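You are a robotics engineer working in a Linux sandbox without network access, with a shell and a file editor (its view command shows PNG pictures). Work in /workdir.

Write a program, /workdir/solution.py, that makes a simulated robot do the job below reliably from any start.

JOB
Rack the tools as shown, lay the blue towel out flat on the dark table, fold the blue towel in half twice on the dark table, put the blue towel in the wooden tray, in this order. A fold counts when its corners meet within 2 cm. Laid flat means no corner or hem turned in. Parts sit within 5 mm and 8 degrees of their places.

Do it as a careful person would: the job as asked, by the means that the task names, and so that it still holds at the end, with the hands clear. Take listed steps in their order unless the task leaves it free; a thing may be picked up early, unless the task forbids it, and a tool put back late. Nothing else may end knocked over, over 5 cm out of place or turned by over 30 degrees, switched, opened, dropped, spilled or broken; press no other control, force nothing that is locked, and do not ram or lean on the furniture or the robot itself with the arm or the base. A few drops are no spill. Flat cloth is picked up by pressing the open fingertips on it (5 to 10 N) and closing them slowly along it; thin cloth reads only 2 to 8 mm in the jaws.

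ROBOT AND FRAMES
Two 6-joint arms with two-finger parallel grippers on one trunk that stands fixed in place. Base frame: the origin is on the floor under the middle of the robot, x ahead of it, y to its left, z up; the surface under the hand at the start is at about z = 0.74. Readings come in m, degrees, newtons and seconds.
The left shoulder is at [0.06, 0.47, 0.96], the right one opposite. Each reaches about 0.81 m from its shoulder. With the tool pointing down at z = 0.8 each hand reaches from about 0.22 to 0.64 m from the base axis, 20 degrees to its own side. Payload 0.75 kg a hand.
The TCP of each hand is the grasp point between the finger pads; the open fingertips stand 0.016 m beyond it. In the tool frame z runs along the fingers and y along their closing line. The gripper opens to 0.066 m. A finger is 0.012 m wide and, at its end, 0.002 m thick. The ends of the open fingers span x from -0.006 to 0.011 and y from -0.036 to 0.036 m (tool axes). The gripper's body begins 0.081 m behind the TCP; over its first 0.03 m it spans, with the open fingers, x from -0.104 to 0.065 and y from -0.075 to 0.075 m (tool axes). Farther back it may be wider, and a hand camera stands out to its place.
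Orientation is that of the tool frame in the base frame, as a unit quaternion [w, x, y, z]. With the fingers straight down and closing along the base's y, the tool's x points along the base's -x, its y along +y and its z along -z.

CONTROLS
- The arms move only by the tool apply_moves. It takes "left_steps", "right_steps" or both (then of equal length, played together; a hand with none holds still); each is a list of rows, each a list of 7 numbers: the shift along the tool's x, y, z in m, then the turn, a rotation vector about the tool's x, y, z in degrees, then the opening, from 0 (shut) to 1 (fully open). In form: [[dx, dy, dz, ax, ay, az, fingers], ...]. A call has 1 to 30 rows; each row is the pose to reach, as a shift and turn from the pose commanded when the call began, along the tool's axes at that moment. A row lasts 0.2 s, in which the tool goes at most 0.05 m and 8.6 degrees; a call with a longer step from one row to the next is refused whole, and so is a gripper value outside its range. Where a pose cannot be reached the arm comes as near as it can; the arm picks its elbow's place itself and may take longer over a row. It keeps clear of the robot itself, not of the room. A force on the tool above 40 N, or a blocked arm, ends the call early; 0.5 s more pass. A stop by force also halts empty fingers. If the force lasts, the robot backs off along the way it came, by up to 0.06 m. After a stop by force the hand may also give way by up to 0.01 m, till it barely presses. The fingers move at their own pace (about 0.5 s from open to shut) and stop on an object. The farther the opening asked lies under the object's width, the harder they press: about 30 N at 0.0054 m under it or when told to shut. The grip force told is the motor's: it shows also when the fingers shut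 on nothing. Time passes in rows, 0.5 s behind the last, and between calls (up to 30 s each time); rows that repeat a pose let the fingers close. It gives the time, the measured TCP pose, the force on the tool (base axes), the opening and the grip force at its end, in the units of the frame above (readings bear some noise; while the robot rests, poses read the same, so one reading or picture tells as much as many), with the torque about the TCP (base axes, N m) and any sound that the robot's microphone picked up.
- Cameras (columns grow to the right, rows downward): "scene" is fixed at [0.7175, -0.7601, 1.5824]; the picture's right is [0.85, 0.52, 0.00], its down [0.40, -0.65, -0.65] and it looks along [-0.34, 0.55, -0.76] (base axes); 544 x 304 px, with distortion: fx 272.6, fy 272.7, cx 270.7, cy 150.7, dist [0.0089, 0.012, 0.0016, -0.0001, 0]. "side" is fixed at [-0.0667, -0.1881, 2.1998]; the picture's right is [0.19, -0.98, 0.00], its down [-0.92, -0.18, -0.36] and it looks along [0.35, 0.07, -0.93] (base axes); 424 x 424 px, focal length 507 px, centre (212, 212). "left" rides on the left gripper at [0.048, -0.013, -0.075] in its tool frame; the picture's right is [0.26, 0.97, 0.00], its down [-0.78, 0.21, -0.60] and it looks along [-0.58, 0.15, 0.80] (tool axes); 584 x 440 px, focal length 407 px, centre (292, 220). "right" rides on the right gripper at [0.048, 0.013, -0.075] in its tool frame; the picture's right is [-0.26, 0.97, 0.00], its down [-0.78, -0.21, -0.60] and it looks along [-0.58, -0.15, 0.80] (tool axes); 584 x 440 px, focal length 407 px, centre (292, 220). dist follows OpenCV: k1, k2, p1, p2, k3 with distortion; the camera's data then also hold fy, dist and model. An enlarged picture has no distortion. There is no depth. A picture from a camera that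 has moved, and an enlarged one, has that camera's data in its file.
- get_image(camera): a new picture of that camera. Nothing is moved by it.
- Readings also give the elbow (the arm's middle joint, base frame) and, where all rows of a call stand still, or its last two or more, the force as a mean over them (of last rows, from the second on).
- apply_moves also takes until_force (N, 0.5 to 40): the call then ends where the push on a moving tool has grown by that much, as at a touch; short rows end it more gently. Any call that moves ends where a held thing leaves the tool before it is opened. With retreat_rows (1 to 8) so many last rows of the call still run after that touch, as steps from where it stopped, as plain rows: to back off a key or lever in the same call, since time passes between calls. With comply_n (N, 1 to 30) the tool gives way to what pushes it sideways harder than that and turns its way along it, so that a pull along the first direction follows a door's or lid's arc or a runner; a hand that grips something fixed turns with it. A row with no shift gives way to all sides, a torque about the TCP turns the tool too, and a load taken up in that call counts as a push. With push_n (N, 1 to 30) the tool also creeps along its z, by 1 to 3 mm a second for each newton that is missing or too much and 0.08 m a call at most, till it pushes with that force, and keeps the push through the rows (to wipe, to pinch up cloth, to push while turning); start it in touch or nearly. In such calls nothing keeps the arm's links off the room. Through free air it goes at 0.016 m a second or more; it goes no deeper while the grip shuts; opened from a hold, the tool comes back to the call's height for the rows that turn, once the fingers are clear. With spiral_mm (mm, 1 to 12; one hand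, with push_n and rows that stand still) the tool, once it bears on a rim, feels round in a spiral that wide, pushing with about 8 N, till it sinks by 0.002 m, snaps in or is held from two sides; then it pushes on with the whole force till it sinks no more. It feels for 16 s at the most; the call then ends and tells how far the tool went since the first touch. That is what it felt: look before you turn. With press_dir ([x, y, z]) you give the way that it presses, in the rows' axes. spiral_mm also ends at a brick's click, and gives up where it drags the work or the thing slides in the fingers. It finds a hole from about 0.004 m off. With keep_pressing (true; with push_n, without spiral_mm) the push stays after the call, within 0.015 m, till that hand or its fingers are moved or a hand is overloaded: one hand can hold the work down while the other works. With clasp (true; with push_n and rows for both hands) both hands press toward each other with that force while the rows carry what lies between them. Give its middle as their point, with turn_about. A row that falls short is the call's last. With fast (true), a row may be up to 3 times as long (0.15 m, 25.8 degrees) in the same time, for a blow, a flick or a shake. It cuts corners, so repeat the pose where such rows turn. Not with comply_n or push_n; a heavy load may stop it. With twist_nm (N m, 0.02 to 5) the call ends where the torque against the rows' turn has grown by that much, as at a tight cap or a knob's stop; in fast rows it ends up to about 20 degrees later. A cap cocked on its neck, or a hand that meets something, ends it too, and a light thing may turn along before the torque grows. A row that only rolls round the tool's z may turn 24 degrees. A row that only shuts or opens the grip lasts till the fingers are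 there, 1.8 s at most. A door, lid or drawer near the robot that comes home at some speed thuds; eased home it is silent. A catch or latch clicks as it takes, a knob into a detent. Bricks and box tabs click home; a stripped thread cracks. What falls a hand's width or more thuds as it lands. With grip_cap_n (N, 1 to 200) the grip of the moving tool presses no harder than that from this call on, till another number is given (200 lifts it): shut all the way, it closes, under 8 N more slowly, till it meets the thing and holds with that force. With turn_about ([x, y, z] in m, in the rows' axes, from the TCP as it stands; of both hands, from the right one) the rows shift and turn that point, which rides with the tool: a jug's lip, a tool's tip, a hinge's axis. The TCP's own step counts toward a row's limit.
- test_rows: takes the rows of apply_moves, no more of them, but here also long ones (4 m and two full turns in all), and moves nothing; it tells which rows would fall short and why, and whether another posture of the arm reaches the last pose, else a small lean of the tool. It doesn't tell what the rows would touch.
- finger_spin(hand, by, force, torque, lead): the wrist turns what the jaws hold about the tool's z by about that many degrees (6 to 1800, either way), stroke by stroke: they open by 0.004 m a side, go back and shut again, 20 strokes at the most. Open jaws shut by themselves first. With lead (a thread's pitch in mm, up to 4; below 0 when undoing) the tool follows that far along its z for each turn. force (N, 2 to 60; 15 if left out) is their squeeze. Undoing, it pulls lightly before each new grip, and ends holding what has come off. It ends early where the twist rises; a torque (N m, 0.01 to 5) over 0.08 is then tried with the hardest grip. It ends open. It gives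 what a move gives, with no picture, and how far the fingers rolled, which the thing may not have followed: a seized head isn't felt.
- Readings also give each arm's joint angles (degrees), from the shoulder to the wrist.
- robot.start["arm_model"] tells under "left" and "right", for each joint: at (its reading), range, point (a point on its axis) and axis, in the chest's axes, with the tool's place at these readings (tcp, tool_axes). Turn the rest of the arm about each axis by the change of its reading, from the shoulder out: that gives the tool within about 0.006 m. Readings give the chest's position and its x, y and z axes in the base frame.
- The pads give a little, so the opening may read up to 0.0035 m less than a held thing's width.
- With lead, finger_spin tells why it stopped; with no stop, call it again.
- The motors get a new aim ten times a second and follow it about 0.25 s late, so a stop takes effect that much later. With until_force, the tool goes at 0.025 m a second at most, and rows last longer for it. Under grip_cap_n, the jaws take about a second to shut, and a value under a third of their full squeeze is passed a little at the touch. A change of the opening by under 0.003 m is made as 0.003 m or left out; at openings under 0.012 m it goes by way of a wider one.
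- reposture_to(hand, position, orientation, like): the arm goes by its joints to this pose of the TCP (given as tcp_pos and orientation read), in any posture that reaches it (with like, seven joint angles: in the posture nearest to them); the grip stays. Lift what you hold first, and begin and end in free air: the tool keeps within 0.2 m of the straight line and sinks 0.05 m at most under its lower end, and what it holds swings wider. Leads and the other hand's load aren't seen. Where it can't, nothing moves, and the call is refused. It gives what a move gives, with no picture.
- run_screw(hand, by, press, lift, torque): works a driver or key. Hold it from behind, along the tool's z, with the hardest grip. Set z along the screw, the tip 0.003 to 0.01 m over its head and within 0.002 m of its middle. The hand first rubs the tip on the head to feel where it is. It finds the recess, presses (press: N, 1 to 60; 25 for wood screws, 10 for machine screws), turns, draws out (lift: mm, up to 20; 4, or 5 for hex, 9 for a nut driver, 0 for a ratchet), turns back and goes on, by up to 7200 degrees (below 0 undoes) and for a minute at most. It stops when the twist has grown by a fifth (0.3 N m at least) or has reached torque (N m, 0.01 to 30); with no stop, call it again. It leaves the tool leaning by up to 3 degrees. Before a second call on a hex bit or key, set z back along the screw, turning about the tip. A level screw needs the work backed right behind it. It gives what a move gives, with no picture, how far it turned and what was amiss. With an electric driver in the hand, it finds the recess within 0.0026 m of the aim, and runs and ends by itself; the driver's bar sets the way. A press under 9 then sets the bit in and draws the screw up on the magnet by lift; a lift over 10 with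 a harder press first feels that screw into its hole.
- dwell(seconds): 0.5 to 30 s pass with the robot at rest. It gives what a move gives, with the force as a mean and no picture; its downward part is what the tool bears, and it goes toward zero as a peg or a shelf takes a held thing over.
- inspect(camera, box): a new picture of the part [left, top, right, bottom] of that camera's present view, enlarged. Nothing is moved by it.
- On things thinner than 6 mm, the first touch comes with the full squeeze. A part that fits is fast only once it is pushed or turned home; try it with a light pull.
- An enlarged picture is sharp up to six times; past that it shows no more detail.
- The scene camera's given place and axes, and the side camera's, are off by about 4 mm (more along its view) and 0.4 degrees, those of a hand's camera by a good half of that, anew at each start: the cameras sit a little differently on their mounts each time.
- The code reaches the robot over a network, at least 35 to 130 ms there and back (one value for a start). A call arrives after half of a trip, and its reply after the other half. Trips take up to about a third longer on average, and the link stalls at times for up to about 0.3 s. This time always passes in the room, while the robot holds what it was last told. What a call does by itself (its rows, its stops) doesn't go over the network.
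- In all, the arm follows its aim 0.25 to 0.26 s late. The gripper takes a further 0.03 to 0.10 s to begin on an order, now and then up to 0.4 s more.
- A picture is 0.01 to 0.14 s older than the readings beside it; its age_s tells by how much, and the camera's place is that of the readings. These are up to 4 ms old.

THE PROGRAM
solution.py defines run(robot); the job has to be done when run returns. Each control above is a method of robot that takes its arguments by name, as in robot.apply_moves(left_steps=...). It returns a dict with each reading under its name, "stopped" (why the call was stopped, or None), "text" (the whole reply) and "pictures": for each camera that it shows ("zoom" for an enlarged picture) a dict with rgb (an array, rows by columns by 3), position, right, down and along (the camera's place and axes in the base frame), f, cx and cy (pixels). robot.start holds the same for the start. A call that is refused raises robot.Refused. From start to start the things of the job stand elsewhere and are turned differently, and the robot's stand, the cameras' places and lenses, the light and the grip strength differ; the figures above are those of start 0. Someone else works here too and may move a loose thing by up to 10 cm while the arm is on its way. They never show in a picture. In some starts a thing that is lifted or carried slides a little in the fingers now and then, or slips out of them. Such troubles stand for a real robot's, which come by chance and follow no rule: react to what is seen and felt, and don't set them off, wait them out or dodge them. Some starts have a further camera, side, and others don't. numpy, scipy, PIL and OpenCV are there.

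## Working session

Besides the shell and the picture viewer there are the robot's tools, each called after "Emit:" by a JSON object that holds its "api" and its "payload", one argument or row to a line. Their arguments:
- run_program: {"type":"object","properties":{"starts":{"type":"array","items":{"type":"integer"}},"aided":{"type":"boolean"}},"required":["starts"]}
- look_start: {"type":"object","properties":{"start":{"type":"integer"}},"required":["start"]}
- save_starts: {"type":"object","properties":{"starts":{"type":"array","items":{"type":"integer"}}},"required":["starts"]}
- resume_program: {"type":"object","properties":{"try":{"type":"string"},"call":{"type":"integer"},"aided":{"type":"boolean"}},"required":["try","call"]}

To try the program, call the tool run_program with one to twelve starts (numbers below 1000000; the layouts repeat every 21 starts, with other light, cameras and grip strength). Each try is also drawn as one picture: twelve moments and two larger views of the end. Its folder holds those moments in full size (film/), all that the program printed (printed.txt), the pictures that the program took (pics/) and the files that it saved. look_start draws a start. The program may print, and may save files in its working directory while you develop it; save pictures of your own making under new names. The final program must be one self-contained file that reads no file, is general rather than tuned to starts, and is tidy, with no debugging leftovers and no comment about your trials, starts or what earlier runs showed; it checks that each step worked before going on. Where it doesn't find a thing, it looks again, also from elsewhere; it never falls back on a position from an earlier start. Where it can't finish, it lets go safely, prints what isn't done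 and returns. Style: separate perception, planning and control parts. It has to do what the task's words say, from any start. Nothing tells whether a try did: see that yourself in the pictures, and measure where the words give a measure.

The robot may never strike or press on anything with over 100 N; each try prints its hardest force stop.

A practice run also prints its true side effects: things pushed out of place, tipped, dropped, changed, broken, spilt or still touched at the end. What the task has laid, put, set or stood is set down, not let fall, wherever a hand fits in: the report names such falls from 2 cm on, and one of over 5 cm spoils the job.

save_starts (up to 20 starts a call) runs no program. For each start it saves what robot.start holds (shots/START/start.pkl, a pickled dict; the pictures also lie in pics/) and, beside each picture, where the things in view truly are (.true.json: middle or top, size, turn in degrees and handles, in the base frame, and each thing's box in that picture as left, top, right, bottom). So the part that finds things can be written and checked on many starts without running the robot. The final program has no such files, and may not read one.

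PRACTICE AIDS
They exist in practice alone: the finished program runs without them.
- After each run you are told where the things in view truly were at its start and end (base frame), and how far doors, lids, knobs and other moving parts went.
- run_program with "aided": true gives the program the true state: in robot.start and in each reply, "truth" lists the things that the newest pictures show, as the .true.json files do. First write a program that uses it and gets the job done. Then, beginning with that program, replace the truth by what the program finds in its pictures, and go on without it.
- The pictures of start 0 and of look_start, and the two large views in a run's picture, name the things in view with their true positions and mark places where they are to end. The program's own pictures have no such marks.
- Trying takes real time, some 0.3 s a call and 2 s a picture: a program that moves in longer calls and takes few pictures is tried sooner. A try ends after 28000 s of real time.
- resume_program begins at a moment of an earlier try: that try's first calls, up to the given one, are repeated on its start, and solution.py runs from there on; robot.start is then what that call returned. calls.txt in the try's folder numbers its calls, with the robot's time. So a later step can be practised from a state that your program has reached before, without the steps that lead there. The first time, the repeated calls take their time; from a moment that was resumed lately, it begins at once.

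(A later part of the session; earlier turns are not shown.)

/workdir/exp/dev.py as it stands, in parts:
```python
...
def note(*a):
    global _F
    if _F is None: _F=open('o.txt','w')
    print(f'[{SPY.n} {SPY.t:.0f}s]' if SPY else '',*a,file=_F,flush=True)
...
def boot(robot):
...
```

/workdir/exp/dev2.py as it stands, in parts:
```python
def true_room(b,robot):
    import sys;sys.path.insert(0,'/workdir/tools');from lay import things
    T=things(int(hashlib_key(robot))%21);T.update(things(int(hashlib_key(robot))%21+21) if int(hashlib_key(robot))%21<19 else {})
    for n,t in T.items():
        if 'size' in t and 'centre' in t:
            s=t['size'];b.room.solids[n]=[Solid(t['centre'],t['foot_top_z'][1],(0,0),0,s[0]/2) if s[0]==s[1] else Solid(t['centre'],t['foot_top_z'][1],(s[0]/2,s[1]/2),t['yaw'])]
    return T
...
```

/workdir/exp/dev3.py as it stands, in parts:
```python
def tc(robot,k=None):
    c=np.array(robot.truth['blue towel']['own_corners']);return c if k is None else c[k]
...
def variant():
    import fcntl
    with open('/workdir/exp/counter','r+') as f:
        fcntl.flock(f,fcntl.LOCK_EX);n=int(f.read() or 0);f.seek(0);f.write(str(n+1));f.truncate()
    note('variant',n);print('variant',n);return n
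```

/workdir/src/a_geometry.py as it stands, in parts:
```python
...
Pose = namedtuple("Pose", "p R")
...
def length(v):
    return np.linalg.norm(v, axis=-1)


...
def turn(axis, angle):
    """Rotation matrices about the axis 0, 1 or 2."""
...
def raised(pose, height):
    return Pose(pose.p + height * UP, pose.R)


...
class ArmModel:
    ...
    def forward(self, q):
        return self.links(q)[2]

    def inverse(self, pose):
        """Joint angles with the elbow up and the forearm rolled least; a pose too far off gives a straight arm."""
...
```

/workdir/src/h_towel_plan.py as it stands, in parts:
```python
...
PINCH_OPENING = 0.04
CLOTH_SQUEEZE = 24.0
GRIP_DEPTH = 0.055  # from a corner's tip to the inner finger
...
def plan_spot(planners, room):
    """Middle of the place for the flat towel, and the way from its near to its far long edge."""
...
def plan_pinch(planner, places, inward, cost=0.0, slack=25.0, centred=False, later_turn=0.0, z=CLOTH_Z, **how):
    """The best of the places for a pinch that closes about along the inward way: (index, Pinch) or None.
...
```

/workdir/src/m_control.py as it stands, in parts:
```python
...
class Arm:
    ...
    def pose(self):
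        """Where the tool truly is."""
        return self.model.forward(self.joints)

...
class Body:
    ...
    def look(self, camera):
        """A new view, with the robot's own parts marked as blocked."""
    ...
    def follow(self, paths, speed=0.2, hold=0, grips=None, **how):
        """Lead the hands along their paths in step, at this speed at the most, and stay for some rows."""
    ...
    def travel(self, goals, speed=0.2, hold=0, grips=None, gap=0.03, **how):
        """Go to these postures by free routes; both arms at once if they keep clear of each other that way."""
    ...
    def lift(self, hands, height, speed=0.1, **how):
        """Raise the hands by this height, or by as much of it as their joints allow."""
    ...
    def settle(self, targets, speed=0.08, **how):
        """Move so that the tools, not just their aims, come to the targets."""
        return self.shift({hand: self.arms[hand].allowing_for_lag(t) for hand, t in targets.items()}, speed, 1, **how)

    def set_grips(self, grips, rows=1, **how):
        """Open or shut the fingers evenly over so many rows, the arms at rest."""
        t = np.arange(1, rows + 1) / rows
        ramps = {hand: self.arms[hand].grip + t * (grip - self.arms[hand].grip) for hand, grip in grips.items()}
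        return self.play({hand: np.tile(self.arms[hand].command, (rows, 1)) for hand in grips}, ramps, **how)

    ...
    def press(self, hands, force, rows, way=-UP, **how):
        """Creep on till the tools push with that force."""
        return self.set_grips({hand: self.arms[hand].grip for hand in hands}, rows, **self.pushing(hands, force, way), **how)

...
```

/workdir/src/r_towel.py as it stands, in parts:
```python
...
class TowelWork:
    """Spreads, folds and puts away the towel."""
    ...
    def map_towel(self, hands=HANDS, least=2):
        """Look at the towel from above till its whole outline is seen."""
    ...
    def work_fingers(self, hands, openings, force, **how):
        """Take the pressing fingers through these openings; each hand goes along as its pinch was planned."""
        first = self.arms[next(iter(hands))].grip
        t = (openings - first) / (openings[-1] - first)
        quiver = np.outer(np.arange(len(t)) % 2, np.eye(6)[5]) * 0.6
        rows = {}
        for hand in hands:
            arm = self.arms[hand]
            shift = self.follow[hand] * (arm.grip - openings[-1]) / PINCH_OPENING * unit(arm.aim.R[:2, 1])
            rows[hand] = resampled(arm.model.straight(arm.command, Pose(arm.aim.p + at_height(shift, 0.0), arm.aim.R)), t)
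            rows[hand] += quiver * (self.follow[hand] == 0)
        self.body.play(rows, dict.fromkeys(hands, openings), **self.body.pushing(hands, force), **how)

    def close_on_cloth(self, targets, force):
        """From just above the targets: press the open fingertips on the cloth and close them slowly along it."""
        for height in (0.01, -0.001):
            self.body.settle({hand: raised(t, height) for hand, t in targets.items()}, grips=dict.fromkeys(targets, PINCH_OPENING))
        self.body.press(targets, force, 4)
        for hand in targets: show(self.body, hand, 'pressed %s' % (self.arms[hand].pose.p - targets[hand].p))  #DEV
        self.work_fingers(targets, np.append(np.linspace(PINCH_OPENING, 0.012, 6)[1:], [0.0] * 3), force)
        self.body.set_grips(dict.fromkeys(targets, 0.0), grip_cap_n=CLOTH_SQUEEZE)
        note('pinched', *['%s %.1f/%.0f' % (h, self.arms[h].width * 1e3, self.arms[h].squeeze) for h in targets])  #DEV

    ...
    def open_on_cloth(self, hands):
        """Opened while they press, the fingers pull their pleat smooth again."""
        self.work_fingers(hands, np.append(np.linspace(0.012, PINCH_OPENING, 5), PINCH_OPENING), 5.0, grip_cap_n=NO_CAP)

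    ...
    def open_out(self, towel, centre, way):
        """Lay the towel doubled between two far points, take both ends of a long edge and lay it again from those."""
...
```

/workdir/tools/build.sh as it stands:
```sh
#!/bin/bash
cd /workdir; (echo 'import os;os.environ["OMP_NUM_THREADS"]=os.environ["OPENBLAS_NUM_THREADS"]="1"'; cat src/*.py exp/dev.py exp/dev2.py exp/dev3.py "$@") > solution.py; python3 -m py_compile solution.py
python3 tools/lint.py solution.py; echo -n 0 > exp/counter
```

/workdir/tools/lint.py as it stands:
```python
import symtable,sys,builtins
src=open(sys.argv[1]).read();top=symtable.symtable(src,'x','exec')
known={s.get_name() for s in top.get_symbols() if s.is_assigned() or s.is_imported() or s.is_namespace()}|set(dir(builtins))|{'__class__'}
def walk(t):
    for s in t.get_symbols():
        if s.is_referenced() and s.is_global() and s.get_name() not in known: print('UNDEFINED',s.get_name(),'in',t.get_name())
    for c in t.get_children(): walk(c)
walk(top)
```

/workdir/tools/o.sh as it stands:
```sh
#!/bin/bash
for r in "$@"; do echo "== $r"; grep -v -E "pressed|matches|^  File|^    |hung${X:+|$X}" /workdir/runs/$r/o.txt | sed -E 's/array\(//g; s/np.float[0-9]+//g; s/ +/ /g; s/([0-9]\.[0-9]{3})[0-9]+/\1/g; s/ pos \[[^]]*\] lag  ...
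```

```bash
cd /workdir && cat > exp/p1.py <<'E'
TMAX=290
def main(robot):
    b,_=boot(robot);T=true_room(b,robot);W=TowelWork(b,np.array(T['blue towel']['centre'][:2]));v=variant()
    centre,way=plan_spot(b.planners,b.room)
    class Got(Exception): pass
    wc=W.wing_corner
    def wing(e): raise Got(wc(e))
    W.wing_corner=wing
    try: W.open_out(W.map_towel(),centre,way)
    except Got as g: c=g.args[0]
    k=np.argmin(length(tc(robot)[:,:2]-c.place));h='right';a=b.arms[h]
    V=[dict(fol=1),dict(),dict(n=14),dict(F=12.),dict(lean=2.),dict(op=.056),dict(cap=7),dict(fol=-1),dict(F=5.)]
    for i in range(99):
        j=(v+i*2)%len(V);o=V[j];op=o.get('op',.04);F=o.get('F',8.)
        tip=tc(robot,k)[:2];place=tip+(.018+op/2)*c.inward
        f=plan_pinch(b.planners[h],place,c.inward,centred=True,slack=10.);t=b.models[h].forward(f[1].posture)
        s=np.sign(t.R[:2,1]@c.inward);t=Pose(t.p,t.R@turn(0,-s*o.get('lean',0)))
        b.travel({h:b.models[h].inverse(raised(t,.035))},hold=1,grips={h:op},gap=.01)
        for z in (.01,-.001): b.settle({h:raised(t,z)})
        b.press([h],F,4);l0=s*np.degrees(np.arcsin(a.pose.R[2,1]))
        W.follow[h]=s*o.get('fol',0)*.02
        if 'cap' in o:
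            W.work_fingers([h],np.zeros(3),F,grip_cap_n=7);W.work_fingers([h],np.zeros(2)+1e-9,F,grip_cap_n=15) if 0 else b.set_grips({h:0.},grip_cap_n=15)
        else: W.work_fingers([h],np.append(np.linspace(op,0,o.get('n',7)+1)[1:],[0.]*3),F,grip_cap_n=15)
        r='%.1f/%.0f'%(a.width*1e3,a.squeeze)
        if a.squeeze<8: b.set_grips({h:0.},grip_cap_n=12);r+=' %.1f/%.0f'%(a.width*1e3,a.squeeze)
        b.look(h)
        note('T',j,r,'lean %.1f %.1f'%(l0,s*np.degrees(np.arcsin(a.pose.R[2,1]))),'z %.0f'%(tc(robot,k)[2]*1e3))
        W.follow[h]=0;W.open_on_cloth([h]);b.lift([h],.045);b.look(h)
E
python3 - <<'E'
s=open('/workdir/src/r_towel.py').read()
s=s.replace("t = (openings - first) / (openings[-1] - first)","t = (openings - first) / (openings[-1] - first + 1e-9)")
s=s.replace("""        self.work_fingers(targets, np.append(np.linspace(PINCH_OPENING, 0.012, 6)[1:], [0.0] * 3), force)
        self.body.set_grips(dict.fromkeys(targets, 0.0), grip_cap_n=CLOTH_SQUEEZE)
""","""        self.work_fingers(targets, np.append(np.linspace(PINCH_OPENING, 0.0, 8)[1:], [0.0] * 3), force, grip_cap_n=CLOTH_SQUEEZE)
""")
open('/workdir/src/r_towel.py','w').write(s)
E
sed -i 's/CLOTH_SQUEEZE = 24.0/CLOTH_SQUEEZE = 15.0/' src/h_towel_plan.py; tools/build.sh exp/p1.py
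```

```text
(no output)
```

Emit:
{"api": "run_program", "payload": {
  "starts": [5,26,47,18,25,4,7],
  "aided": true
}}

```text
start 5: the program ran to its end; ended at 188 s after 133 calls; force stops 0; side effects: bar towel is still touched; picture: runs/020_start5/film.png
truly, at the start (base frame, m): tool stand middle [0.597, 0.318, 0.766], turned -91.0 degrees; small shaker middle [0.485, 0.576, 0.789], turned 4.0 degrees; copper jigger middle [0.478, 0.213, 0.776], turned 84.0 degrees; walnut muddler middle [0.361, 0.4, 0.816], turned -65.0 degrees; short bar spoon middle [0.304, 0.413, 0.757], turned -87.0 degrees; strainer top middle [0.469, 0.411, 0.764], turned 60.0 degrees; shaker cap middle [0.407, 0.491, 0.751], turned 174.0 degrees; blue towel middle [0.644, -0.284, 0.76], its own corners [[0.679, -0.314, 0.741], [0.74, -0.245, 0.741], [0.662, -0.233, 0.786], [0.547, -0.405, 0.742]], 23% lying open; dark table top [0.63, 0.0, 0.74], turned -90.0 degrees; wooden tray top [0.386, -0.382, 0.746], turned -87.0 degrees; spoon rest middle [0.304, 0.418, 0.748], turned -87.0 degrees
truly, at the end (base frame, m): tool stand middle [0.597, 0.318, 0.766], turned -91.0 degrees; small shaker middle [0.485, 0.576, 0.789], turned 4.0 degrees; copper jigger middle [0.478, 0.213, 0.776], turned 84.0 degrees; walnut muddler middle [0.361, 0.4, 0.816], turned -65.0 degrees; short bar spoon middle [0.304, 0.413, 0.757], turned -87.0 degrees; strainer top middle [0.469, 0.411, 0.764], turned 60.0 degrees; shaker cap middle [0.407, 0.491, 0.751], turned 174.0 degrees; blue towel middle [0.423, 0.0, 0.748], its own corners [[0.414, 0.086, 0.741], [0.335, 0.164, 0.741], [0.631, -0.018, 0.741], [0.449, -0.21, 0.741]], 68% lying open; dark table top [0.63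, 0.0, 0.74], turned -90.0 degrees; wooden tray top [0.386, -0.382, 0.746], turned -87.0 degrees; spoon rest middle [0.304, 0.418, 0.748], turned -87.0 degrees; wooden tray middle [0.386, -0.382, 0.755], turned -87.0 degrees
variant 0
=True,slack=10.);t=b.models[h].forward(f[1].posture)
                                                                                            ~^^^
TypeError: 'NoneType' object is not subscriptable

wall 548 cpu 3

start 26: the program ran to its end; ended at 212 s after 154 calls; force stops 0; side effects: bar towel is still touched; picture: runs/020_start26/film.png
truly, at the start (base frame, m): tool stand middle [0.597, 0.318, 0.766], turned -91.0 degrees; small shaker middle [0.485, 0.576, 0.789], turned 4.0 degrees; copper jigger middle [0.478, 0.213, 0.776], turned 84.0 degrees; walnut muddler middle [0.361, 0.4, 0.816], turned -65.0 degrees; short bar spoon middle [0.304, 0.413, 0.757], turned -87.0 degrees; strainer top middle [0.469, 0.411, 0.764], turned 60.0 degrees; shaker cap middle [0.407, 0.491, 0.751], turned 174.0 degrees; blue towel middle [0.644, -0.284, 0.76], its own corners [[0.679, -0.314, 0.741], [0.74, -0.245, 0.741], [0.662, -0.233, 0.786], [0.547, -0.405, 0.742]], 23% lying open; dark table top [0.63, 0.0, 0.74], turned -90.0 degrees; wooden tray top [0.386, -0.382, 0.746], turned -87.0 degrees; wooden tray middle [0.386, -0.382, 0.755], turned -87.0 degrees; spoon rest middle [0.304, 0.418, 0.748], turned -87.0 degrees
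truly, at the end (base frame, m): tool stand middle [0.597, 0.318, 0.766], turned -91.0 degrees; small shaker middle [0.485, 0.576, 0.789], turned 4.0 degrees; copper jigger middle [0.478, 0.213, 0.776], turned 84.0 degrees; walnut muddler middle [0.361, 0.4, 0.816], turned -65.0 degrees; short bar spoon middle [0.304, 0.413, 0.757], turned -87.0 degrees; strainer top middle [0.469, 0.411, 0.764], turned 60.0 degrees; shaker cap middle [0.407, 0.491, 0.751], turned 174.0 degrees; blue towel middle [0.44, -0.006, 0.746], its own corners [[0.517, 0.055, 0.741], [0.354, 0.165, 0.749], [0.625, -0.013, 0.744], [0.465, -0.22, 0.741]], 60% lying open; dark table top [0.63, 0.0, 0.74], turned -90.0 degrees; wooden tray top [0.386, -0.382, 0.746], turned -87.0 degrees; spoon rest middle [0.304, 0.418, 0.748], turned -87.0 degrees; wooden tray middle [0.386, -0.382, 0.755], turned -87.0 degrees
variant 5
=True,slack=10.);t=b.models[h].forward(f[1].posture)
                                                                                            ~^^^
TypeError: 'NoneType' object is not subscriptable

wall 632 cpu 3

start 47: the program ran to its end; ended at 222 s after 157 calls; force stops 0; side effects: bar towel is still touched; picture: runs/020_start47/film.png
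truly, at the start (base frame, m): tool stand middle [0.597, 0.318, 0.766], turned -91.0 degrees; small shaker middle [0.485, 0.576, 0.789], turned 4.0 degrees; copper jigger middle [0.478, 0.213, 0.776], turned 84.0 degrees; walnut muddler middle [0.361, 0.4, 0.816], turned -65.0 degrees; short bar spoon middle [0.304, 0.413, 0.757], turned -87.0 degrees; strainer top middle [0.469, 0.411, 0.764], turned 60.0 degrees; shaker cap middle [0.407, 0.491, 0.751], turned 174.0 degrees; blue towel middle [0.644, -0.284, 0.76], its own corners [[0.679, -0.314, 0.741], [0.74, -0.245, 0.741], [0.662, -0.233, 0.786], [0.547, -0.405, 0.742]], 23% lying open; dark table top [0.63, 0.0, 0.74], turned -90.0 degrees; wooden tray top [0.386, -0.382, 0.746], turned -87.0 degrees; wooden tray middle [0.386, -0.382, 0.755], turned -87.0 degrees; spoon rest middle [0.304, 0.418, 0.748], turned -87.0 degrees
truly, at the end (base frame, m): tool stand middle [0.597, 0.318, 0.766], turned -91.0 degrees; small shaker middle [0.485, 0.576, 0.789], turned 4.0 degrees; copper jigger middle [0.478, 0.213, 0.776], turned 84.0 degrees; walnut muddler middle [0.361, 0.4, 0.816], turned -65.0 degrees; short bar spoon middle [0.304, 0.413, 0.757], turned -87.0 degrees; strainer top middle [0.469, 0.411, 0.764], turned 60.0 degrees; shaker cap middle [0.407, 0.491, 0.751], turned 174.0 degrees; blue towel middle [0.444, -0.003, 0.748], its own corners [[0.403, 0.044, 0.742], [0.355, 0.167, 0.747], [0.618, -0.001, 0.741], [0.46, -0.207, 0.741]], 59% lying open; dark table top [0.63, 0.0, 0.74], turned -90.0 degrees; wooden tray top [0.386, -0.382, 0.746], turned -87.0 degrees; spoon rest middle [0.304, 0.418, 0.748], turned -87.0 degrees; wooden tray middle [0.386, -0.382, 0.755], turned -87.0 degrees
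variant 3
=True,slack=10.);t=b.models[h].forward(f[1].posture)
                                                                                            ~^^^
TypeError: 'NoneType' object is not subscriptable

wall 659 cpu 3

start 18: the program ran to its end; ended at 291 s after 222 calls; force stops 0; side effects: bar towel is still touched; picture: runs/020_start18/film.png
truly, at the start (base frame, m): tool stand middle [0.559, 0.438, 0.766], turned -72.0 degrees; small shaker middle [0.523, 0.185, 0.789], turned -18.0 degrees; copper jigger middle [0.375, 0.421, 0.776], turned 101.0 degrees; walnut muddler middle [0.41, 0.535, 0.816], turned 24.0 degrees; short bar spoon middle [0.318, 0.263, 0.757], turned -82.0 degrees; strainer top middle [0.417, 0.233, 0.764], turned 6.0 degrees; shaker cap middle [0.339, 0.529, 0.751], turned -34.0 degrees; blue towel middle [0.632, -0.368, 0.76], its own corners [[0.662, -0.415, 0.741], [0.733, -0.332, 0.741], [0.726, -0.373, 0.766], [0.528, -0.458, 0.741]], 25% lying open; dark table top [0.63, 0.0, 0.74], turned -90.0 degrees; wooden tray top [0.39, -0.36, 0.746], turned -90.0 degrees; spoon rest middle [0.317, 0.268, 0.748], turned -82.0 degrees; wooden tray middle [0.39, -0.36, 0.755], turned -90.0 degrees
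truly, at the end (base frame, m): tool stand middle [0.559, 0.438, 0.766], turned -72.0 degrees; small shaker middle [0.523, 0.185, 0.789], turned -18.0 degrees; copper jigger middle [0.375, 0.421, 0.776], turned 101.0 degrees; walnut muddler middle [0.41, 0.535, 0.816], turned 24.0 degrees; short bar spoon middle [0.318, 0.263, 0.757], turned -82.0 degrees; strainer top middle [0.417, 0.233, 0.764], turned 6.0 degrees; shaker cap middle [0.339, 0.529, 0.751], turned -34.0 degrees; blue towel middle [0.421, -0.026, 0.746], its own corners [[0.486, 0.04, 0.741], [0.333, 0.132, 0.741], [0.615, -0.054, 0.741], [0.431, -0.235, 0.741]], 62% lying open; dark table top [0.63, 0.0, 0.74], turned -90.0 degrees; wooden tray top [0.39, -0.361, 0.746], turned -90.0 degrees; spoon rest middle [0.317, 0.268, 0.748], turned -82.0 degrees; wooden tray middle [0.39, -0.361, 0.755], turned -90.0 degrees; leaflet middle [0.796, 0.251, 0.873], turned -103.0 degrees
variant 6
wall 837 cpu 4

start 25: the program ran to its end; ended at 245 s after 176 calls; force stops 0; side effects: bar towel is still touched; picture: runs/020_start25/film.png
truly, at the start (base frame, m): tool stand middle [0.583, 0.441, 0.766], turned 70.0 degrees; small shaker middle [0.453, 0.499, 0.789], turned -90.0 degrees; copper jigger middle [0.37, 0.49, 0.776], turned -103.0 degrees; walnut muddler middle [0.312, 0.558, 0.816], turned -27.0 degrees; short bar spoon middle [0.292, 0.31, 0.757], turned -90.0 degrees; strainer top middle [0.447, 0.381, 0.764], turned 92.0 degrees; shaker cap middle [0.551, 0.163, 0.751], turned 43.0 degrees; blue towel middle [0.629, -0.228, 0.762], its own corners [[0.642, -0.298, 0.748], [0.732, -0.254, 0.741], [0.711, -0.175, 0.741], [0.541, -0.28, 0.741]], 20% lying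 open; dark table top [0.63, 0.05, 0.74], turned -90.0 degrees; wooden tray top [0.367, -0.27, 0.746], turned -90.0 degrees; spoon rest middle [0.292, 0.315, 0.748], turned -90.0 degrees; wooden tray middle [0.367, -0.27, 0.755], turned -90.0 degrees
truly, at the end (base frame, m): tool stand middle [0.583, 0.441, 0.766], turned 70.0 degrees; small shaker middle [0.453, 0.499, 0.789], turned -90.0 degrees; copper jigger middle [0.37, 0.49, 0.776], turned -103.0 degrees; walnut muddler middle [0.312, 0.558, 0.816], turned -27.0 degrees; short bar spoon middle [0.292, 0.31, 0.757], turned -90.0 degrees; strainer top middle [0.447, 0.381, 0.764], turned 92.0 degrees; shaker cap middle [0.551, 0.163, 0.751], turned 43.0 degrees; blue towel middle [0.434, 0.08, 0.748], its own corners [[0.508, 0.176, 0.741], [0.361, 0.254, 0.745], [0.599, 0.03, 0.741], [0.418, -0.083, 0.741]], 53% lying open; dark table top [0.63, 0.05, 0.74], turned -90.0 degrees; wooden tray top [0.367, -0.27, 0.746], turned -90.0 degrees; spoon rest middle [0.292, 0.315, 0.748], turned -90.0 degrees; wooden tray middle [0.367, -0.27, 0.755], turned -90.0 degrees
variant 1
=True,slack=10.);t=b.models[h].forward(f[1].posture)
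                                                                                            ~^^^
TypeError: 'NoneType' object is not subscriptable

wall 732 cpu 3

start 4: the program ran to its end; ended at 149 s after 78 calls; force stops 0; side effects: ts cap is still touched; bar towel is still touched; picture: runs/020_start4/film.png
truly, at the start (base frame, m): tool stand middle [0.583, 0.441, 0.766], turned 70.0 degrees; small shaker middle [0.453, 0.499, 0.789], turned -90.0 degrees; copper jigger middle [0.37, 0.49, 0.776], turned -103.0 degrees; walnut muddler middle [0.312, 0.558, 0.816], turned -27.0 degrees; short bar spoon middle [0.292, 0.31, 0.757], turned -90.0 degrees; strainer top middle [0.447, 0.381, 0.764], turned 92.0 degrees; shaker cap middle [0.551, 0.163, 0.751], turned 43.0 degrees; blue towel middle [0.629, -0.228, 0.762], its own corners [[0.642, -0.298, 0.748], [0.732, -0.254, 0.741], [0.711, -0.175, 0.741], [0.541, -0.28, 0.741]], 20% lying open; dark table top [0.63, 0.05, 0.74], turned -90.0 degrees; wooden tray top [0.367, -0.27, 0.746], turned -90.0 degrees; spoon rest middle [0.292, 0.315, 0.748], turned -90.0 degrees; wooden tray middle [0.367, -0.27, 0.755], turned -90.0 degrees
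truly, at the end (base frame, m): tool stand middle [0.583, 0.441, 0.766], turned 70.0 degrees; small shaker middle [0.453, 0.499, 0.789], turned -90.0 degrees; copper jigger middle [0.37, 0.49, 0.776], turned -103.0 degrees; walnut muddler middle [0.312, 0.558, 0.816], turned -27.0 degrees; short bar spoon middle [0.292, 0.31, 0.757], turned -90.0 degrees; strainer top middle [0.447, 0.381, 0.764], turned 92.0 degrees; shaker cap middle [0.556, 0.16, 0.751], turned 38.0 degrees; blue towel middle [0.466, 0.055, 0.747], its own corners [[0.462, -0.143, 0.741], [0.474, 0.017, 0.751], [0.55, 0.19, 0.757], [0.317, 0.181, 0.741]], 56% lying open; dark table top [0.63, 0.05, 0.74], turned -90.0 degrees; wooden tray top [0.367, -0.27, 0.746], turned -90.0 degrees; spoon rest middle [0.292, 0.315, 0.748], turned -90.0 degrees; wooden tray middle [0.367, -0.27, 0.755], turned -90.0 degrees; leaflet middle [0.851, 0.39, 0.873], turned -84.0 degrees
variant 2
ed * slant))
  File "solution.py", line 1564, in wing
    def wing(e): raise Got(wc(e))
                           ~~^^^
  File "solution.py", line 1378, in wing_corner
    raise Slip
<run_path>.Slip

wall 491 cpu 3

start 7: the program ran to its end; ended at 290 s after 224 calls; force stops 0; side effects: bar towel is still touched; picture: runs/020_start7/film.png
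truly, at the start (base frame, m): tool stand middle [0.589, 0.232, 0.766], turned 106.0 degrees; small shaker middle [0.436, 0.151, 0.789], turned -167.0 degrees; copper jigger middle [0.566, 0.514, 0.776], turned 152.0 degrees; walnut muddler middle [0.513, 0.417, 0.816], turned 57.0 degrees; short bar spoon middle [0.293, 0.318, 0.757], turned -91.0 degrees; strainer top middle [0.452, 0.247, 0.764], turned -67.0 degrees; shaker cap middle [0.357, 0.331, 0.751], turned 112.0 degrees; blue towel middle [0.653, -0.302, 0.76], its own corners [[0.707, -0.349, 0.742], [0.746, -0.25, 0.752], [0.662, -0.241, 0.781], [0.595, -0.405, 0.741]], 19% lying open; dark table top [0.63, 0.0, 0.74], turned -90.0 degrees; wooden tray top [0.38, -0.399, 0.746], turned -94.0 degrees; wooden tray middle [0.38, -0.399, 0.755], turned -94.0 degrees
truly, at the end (base frame, m): tool stand middle [0.589, 0.232, 0.766], turned 106.0 degrees; small shaker middle [0.436, 0.151, 0.789], turned -167.0 degrees; copper jigger middle [0.566, 0.514, 0.776], turned 152.0 degrees; walnut muddler middle [0.513, 0.417, 0.816], turned 57.0 degrees; short bar spoon middle [0.293, 0.318, 0.757], turned -91.0 degrees; strainer top middle [0.452, 0.247, 0.764], turned -67.0 degrees; shaker cap middle [0.357, 0.331, 0.751], turned 112.0 degrees; blue towel middle [0.382, -0.072, 0.747], its own corners [[0.472, -0.012, 0.741], [0.328, 0.11, 0.741], [0.51, -0.079, 0.741], [0.372, -0.265, 0.741]], 50% lying open; dark table top [0.63, 0.0, 0.74], turned -90.0 degrees; wooden tray top [0.38, -0.399, 0.746], turned -94.0 degrees; spoon rest middle [0.293, 0.323, 0.748], turned -91.0 degrees; wooden tray middle [0.38, -0.399, 0.755], turned -94.0 degrees
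variant 4
wall 1109 cpu 4
```

```bash
cd /workdir; for s in 5 26 47 18 25 4 7; do echo -n "$s: "; grep -E "pinched|\] T |Error|Slip" runs/020_start$s/o.txt | sed -E 's/^\[([0-9]+) [0-9]+s\] /\1 /; s/ lean.*//; s/pinched //; s/ T / v/' | tr '\n' '|'; echo; done
```

```text
5: 12 right 2.4/17|29 left 2.8/21|49 v0 0.0/11|59 v2 0.0/10|69 v4 0.0/25|80 v6 2.3/15|90 v8 2.3/17|100 v1 2.0/33|110 v3 0.0/17|120 v5 2.2/25|130 v7 2.0/28|TypeError: 'NoneType' object is not subscriptable|
26: 12 right 2.5/15|29 left 4.3/16|49 v5 2.5/14|59 v7 2.5/15|70 v0 0.0/2 0.0/1|80 v2 2.2/15|90 v4 2.2/14|101 v6 2.2/14|111 v8 2.2/14|121 v1 2.5/15|131 v3 2.2/15|141 v5 2.2/15|151 v7 2.2/15|TypeError: 'NoneType' object is not subscriptable|
47: 12 right 2.5/16|29 left 2.5/15|50 v3 0.0/3 0.0/3|60 v5 2.2/27|71 v7 0.0/3 0.0/3|81 v0 0.0/23|91 v2 0.0/12|101 v4 0.0/22|113 v6 0.0/2 0.0/1|123 v8 0.0/19|133 v1 1.8/15|144 v3 0.0/3 0.0/3|154 v5 2.9/13|TypeError: 'NoneType' object is not subscriptable|
18: 12 right 2.7/16|27 left 2.7/17|49 v6 0.8/4 0.8/4|60 v8 0.0/6 0.0/5|70 v1 0.0/25|81 v3 0.0/6 0.0/6|92 v5 3.1/4 2.3/13|102 v7 0.0/18|112 v0 2.0/17|123 v2 0.0/3 0.0/4|133 v4 7.0/18|144 v6 2.0/15|155 v8 0.0/2 0.0/1|165 v1 0.0/20|175 v3 2.3/16|186 v5 6.2/2 0.0/6|196 v7 0.0/25|206 v0 0.0/24|216 v2 5.5/17|
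25: 12 right 5.3/14|27 left 2.5/15|48 v1 0.0/2 0.0/3|59 v3 0.0/3 0.0/2|69 v5 2.2/26|79 v7 2.2/14|89 v0 0.0/19|99 v2 0.0/20|110 v4 0.0/6 0.0/6|121 v6 3.6/13|132 v8 0.0/5 0.0/5|143 v1 0.0/2 0.0/3|153 v3 0.0/20|163 v5 2.2/15|173 v7 2.5/13|TypeError: 'NoneType' object is not subscriptable|
4: 12 right 3.4/14|31 right 13.9/12|49 left 0.0/4|55 left 0.0/3|61 left 2.3/16|    raise Slip|<run_path>.Slip|
7: 12 right 3.2/16|27 left 2.5/15|48 v4 0.0/4 0.0/4|59 v6 0.0/18|70 v8 0.0/7 0.0/7|81 v1 0.0/4 0.0/4|92 v3 0.0/3 0.0/3|102 v5 2.5/29|113 v7 0.4/3 0.4/2|123 v0 2.2/15|133 v2 2.2/14|143 v4 0.0/12|154 v6 1.8/15|165 v8 0.0/7 0.0/7|175 v1 0.0/9|185 v3 0.0/15|195 v5 1.8/26|205 v7 0.0/23|216 v0 0.0/2 0.0/2|
```

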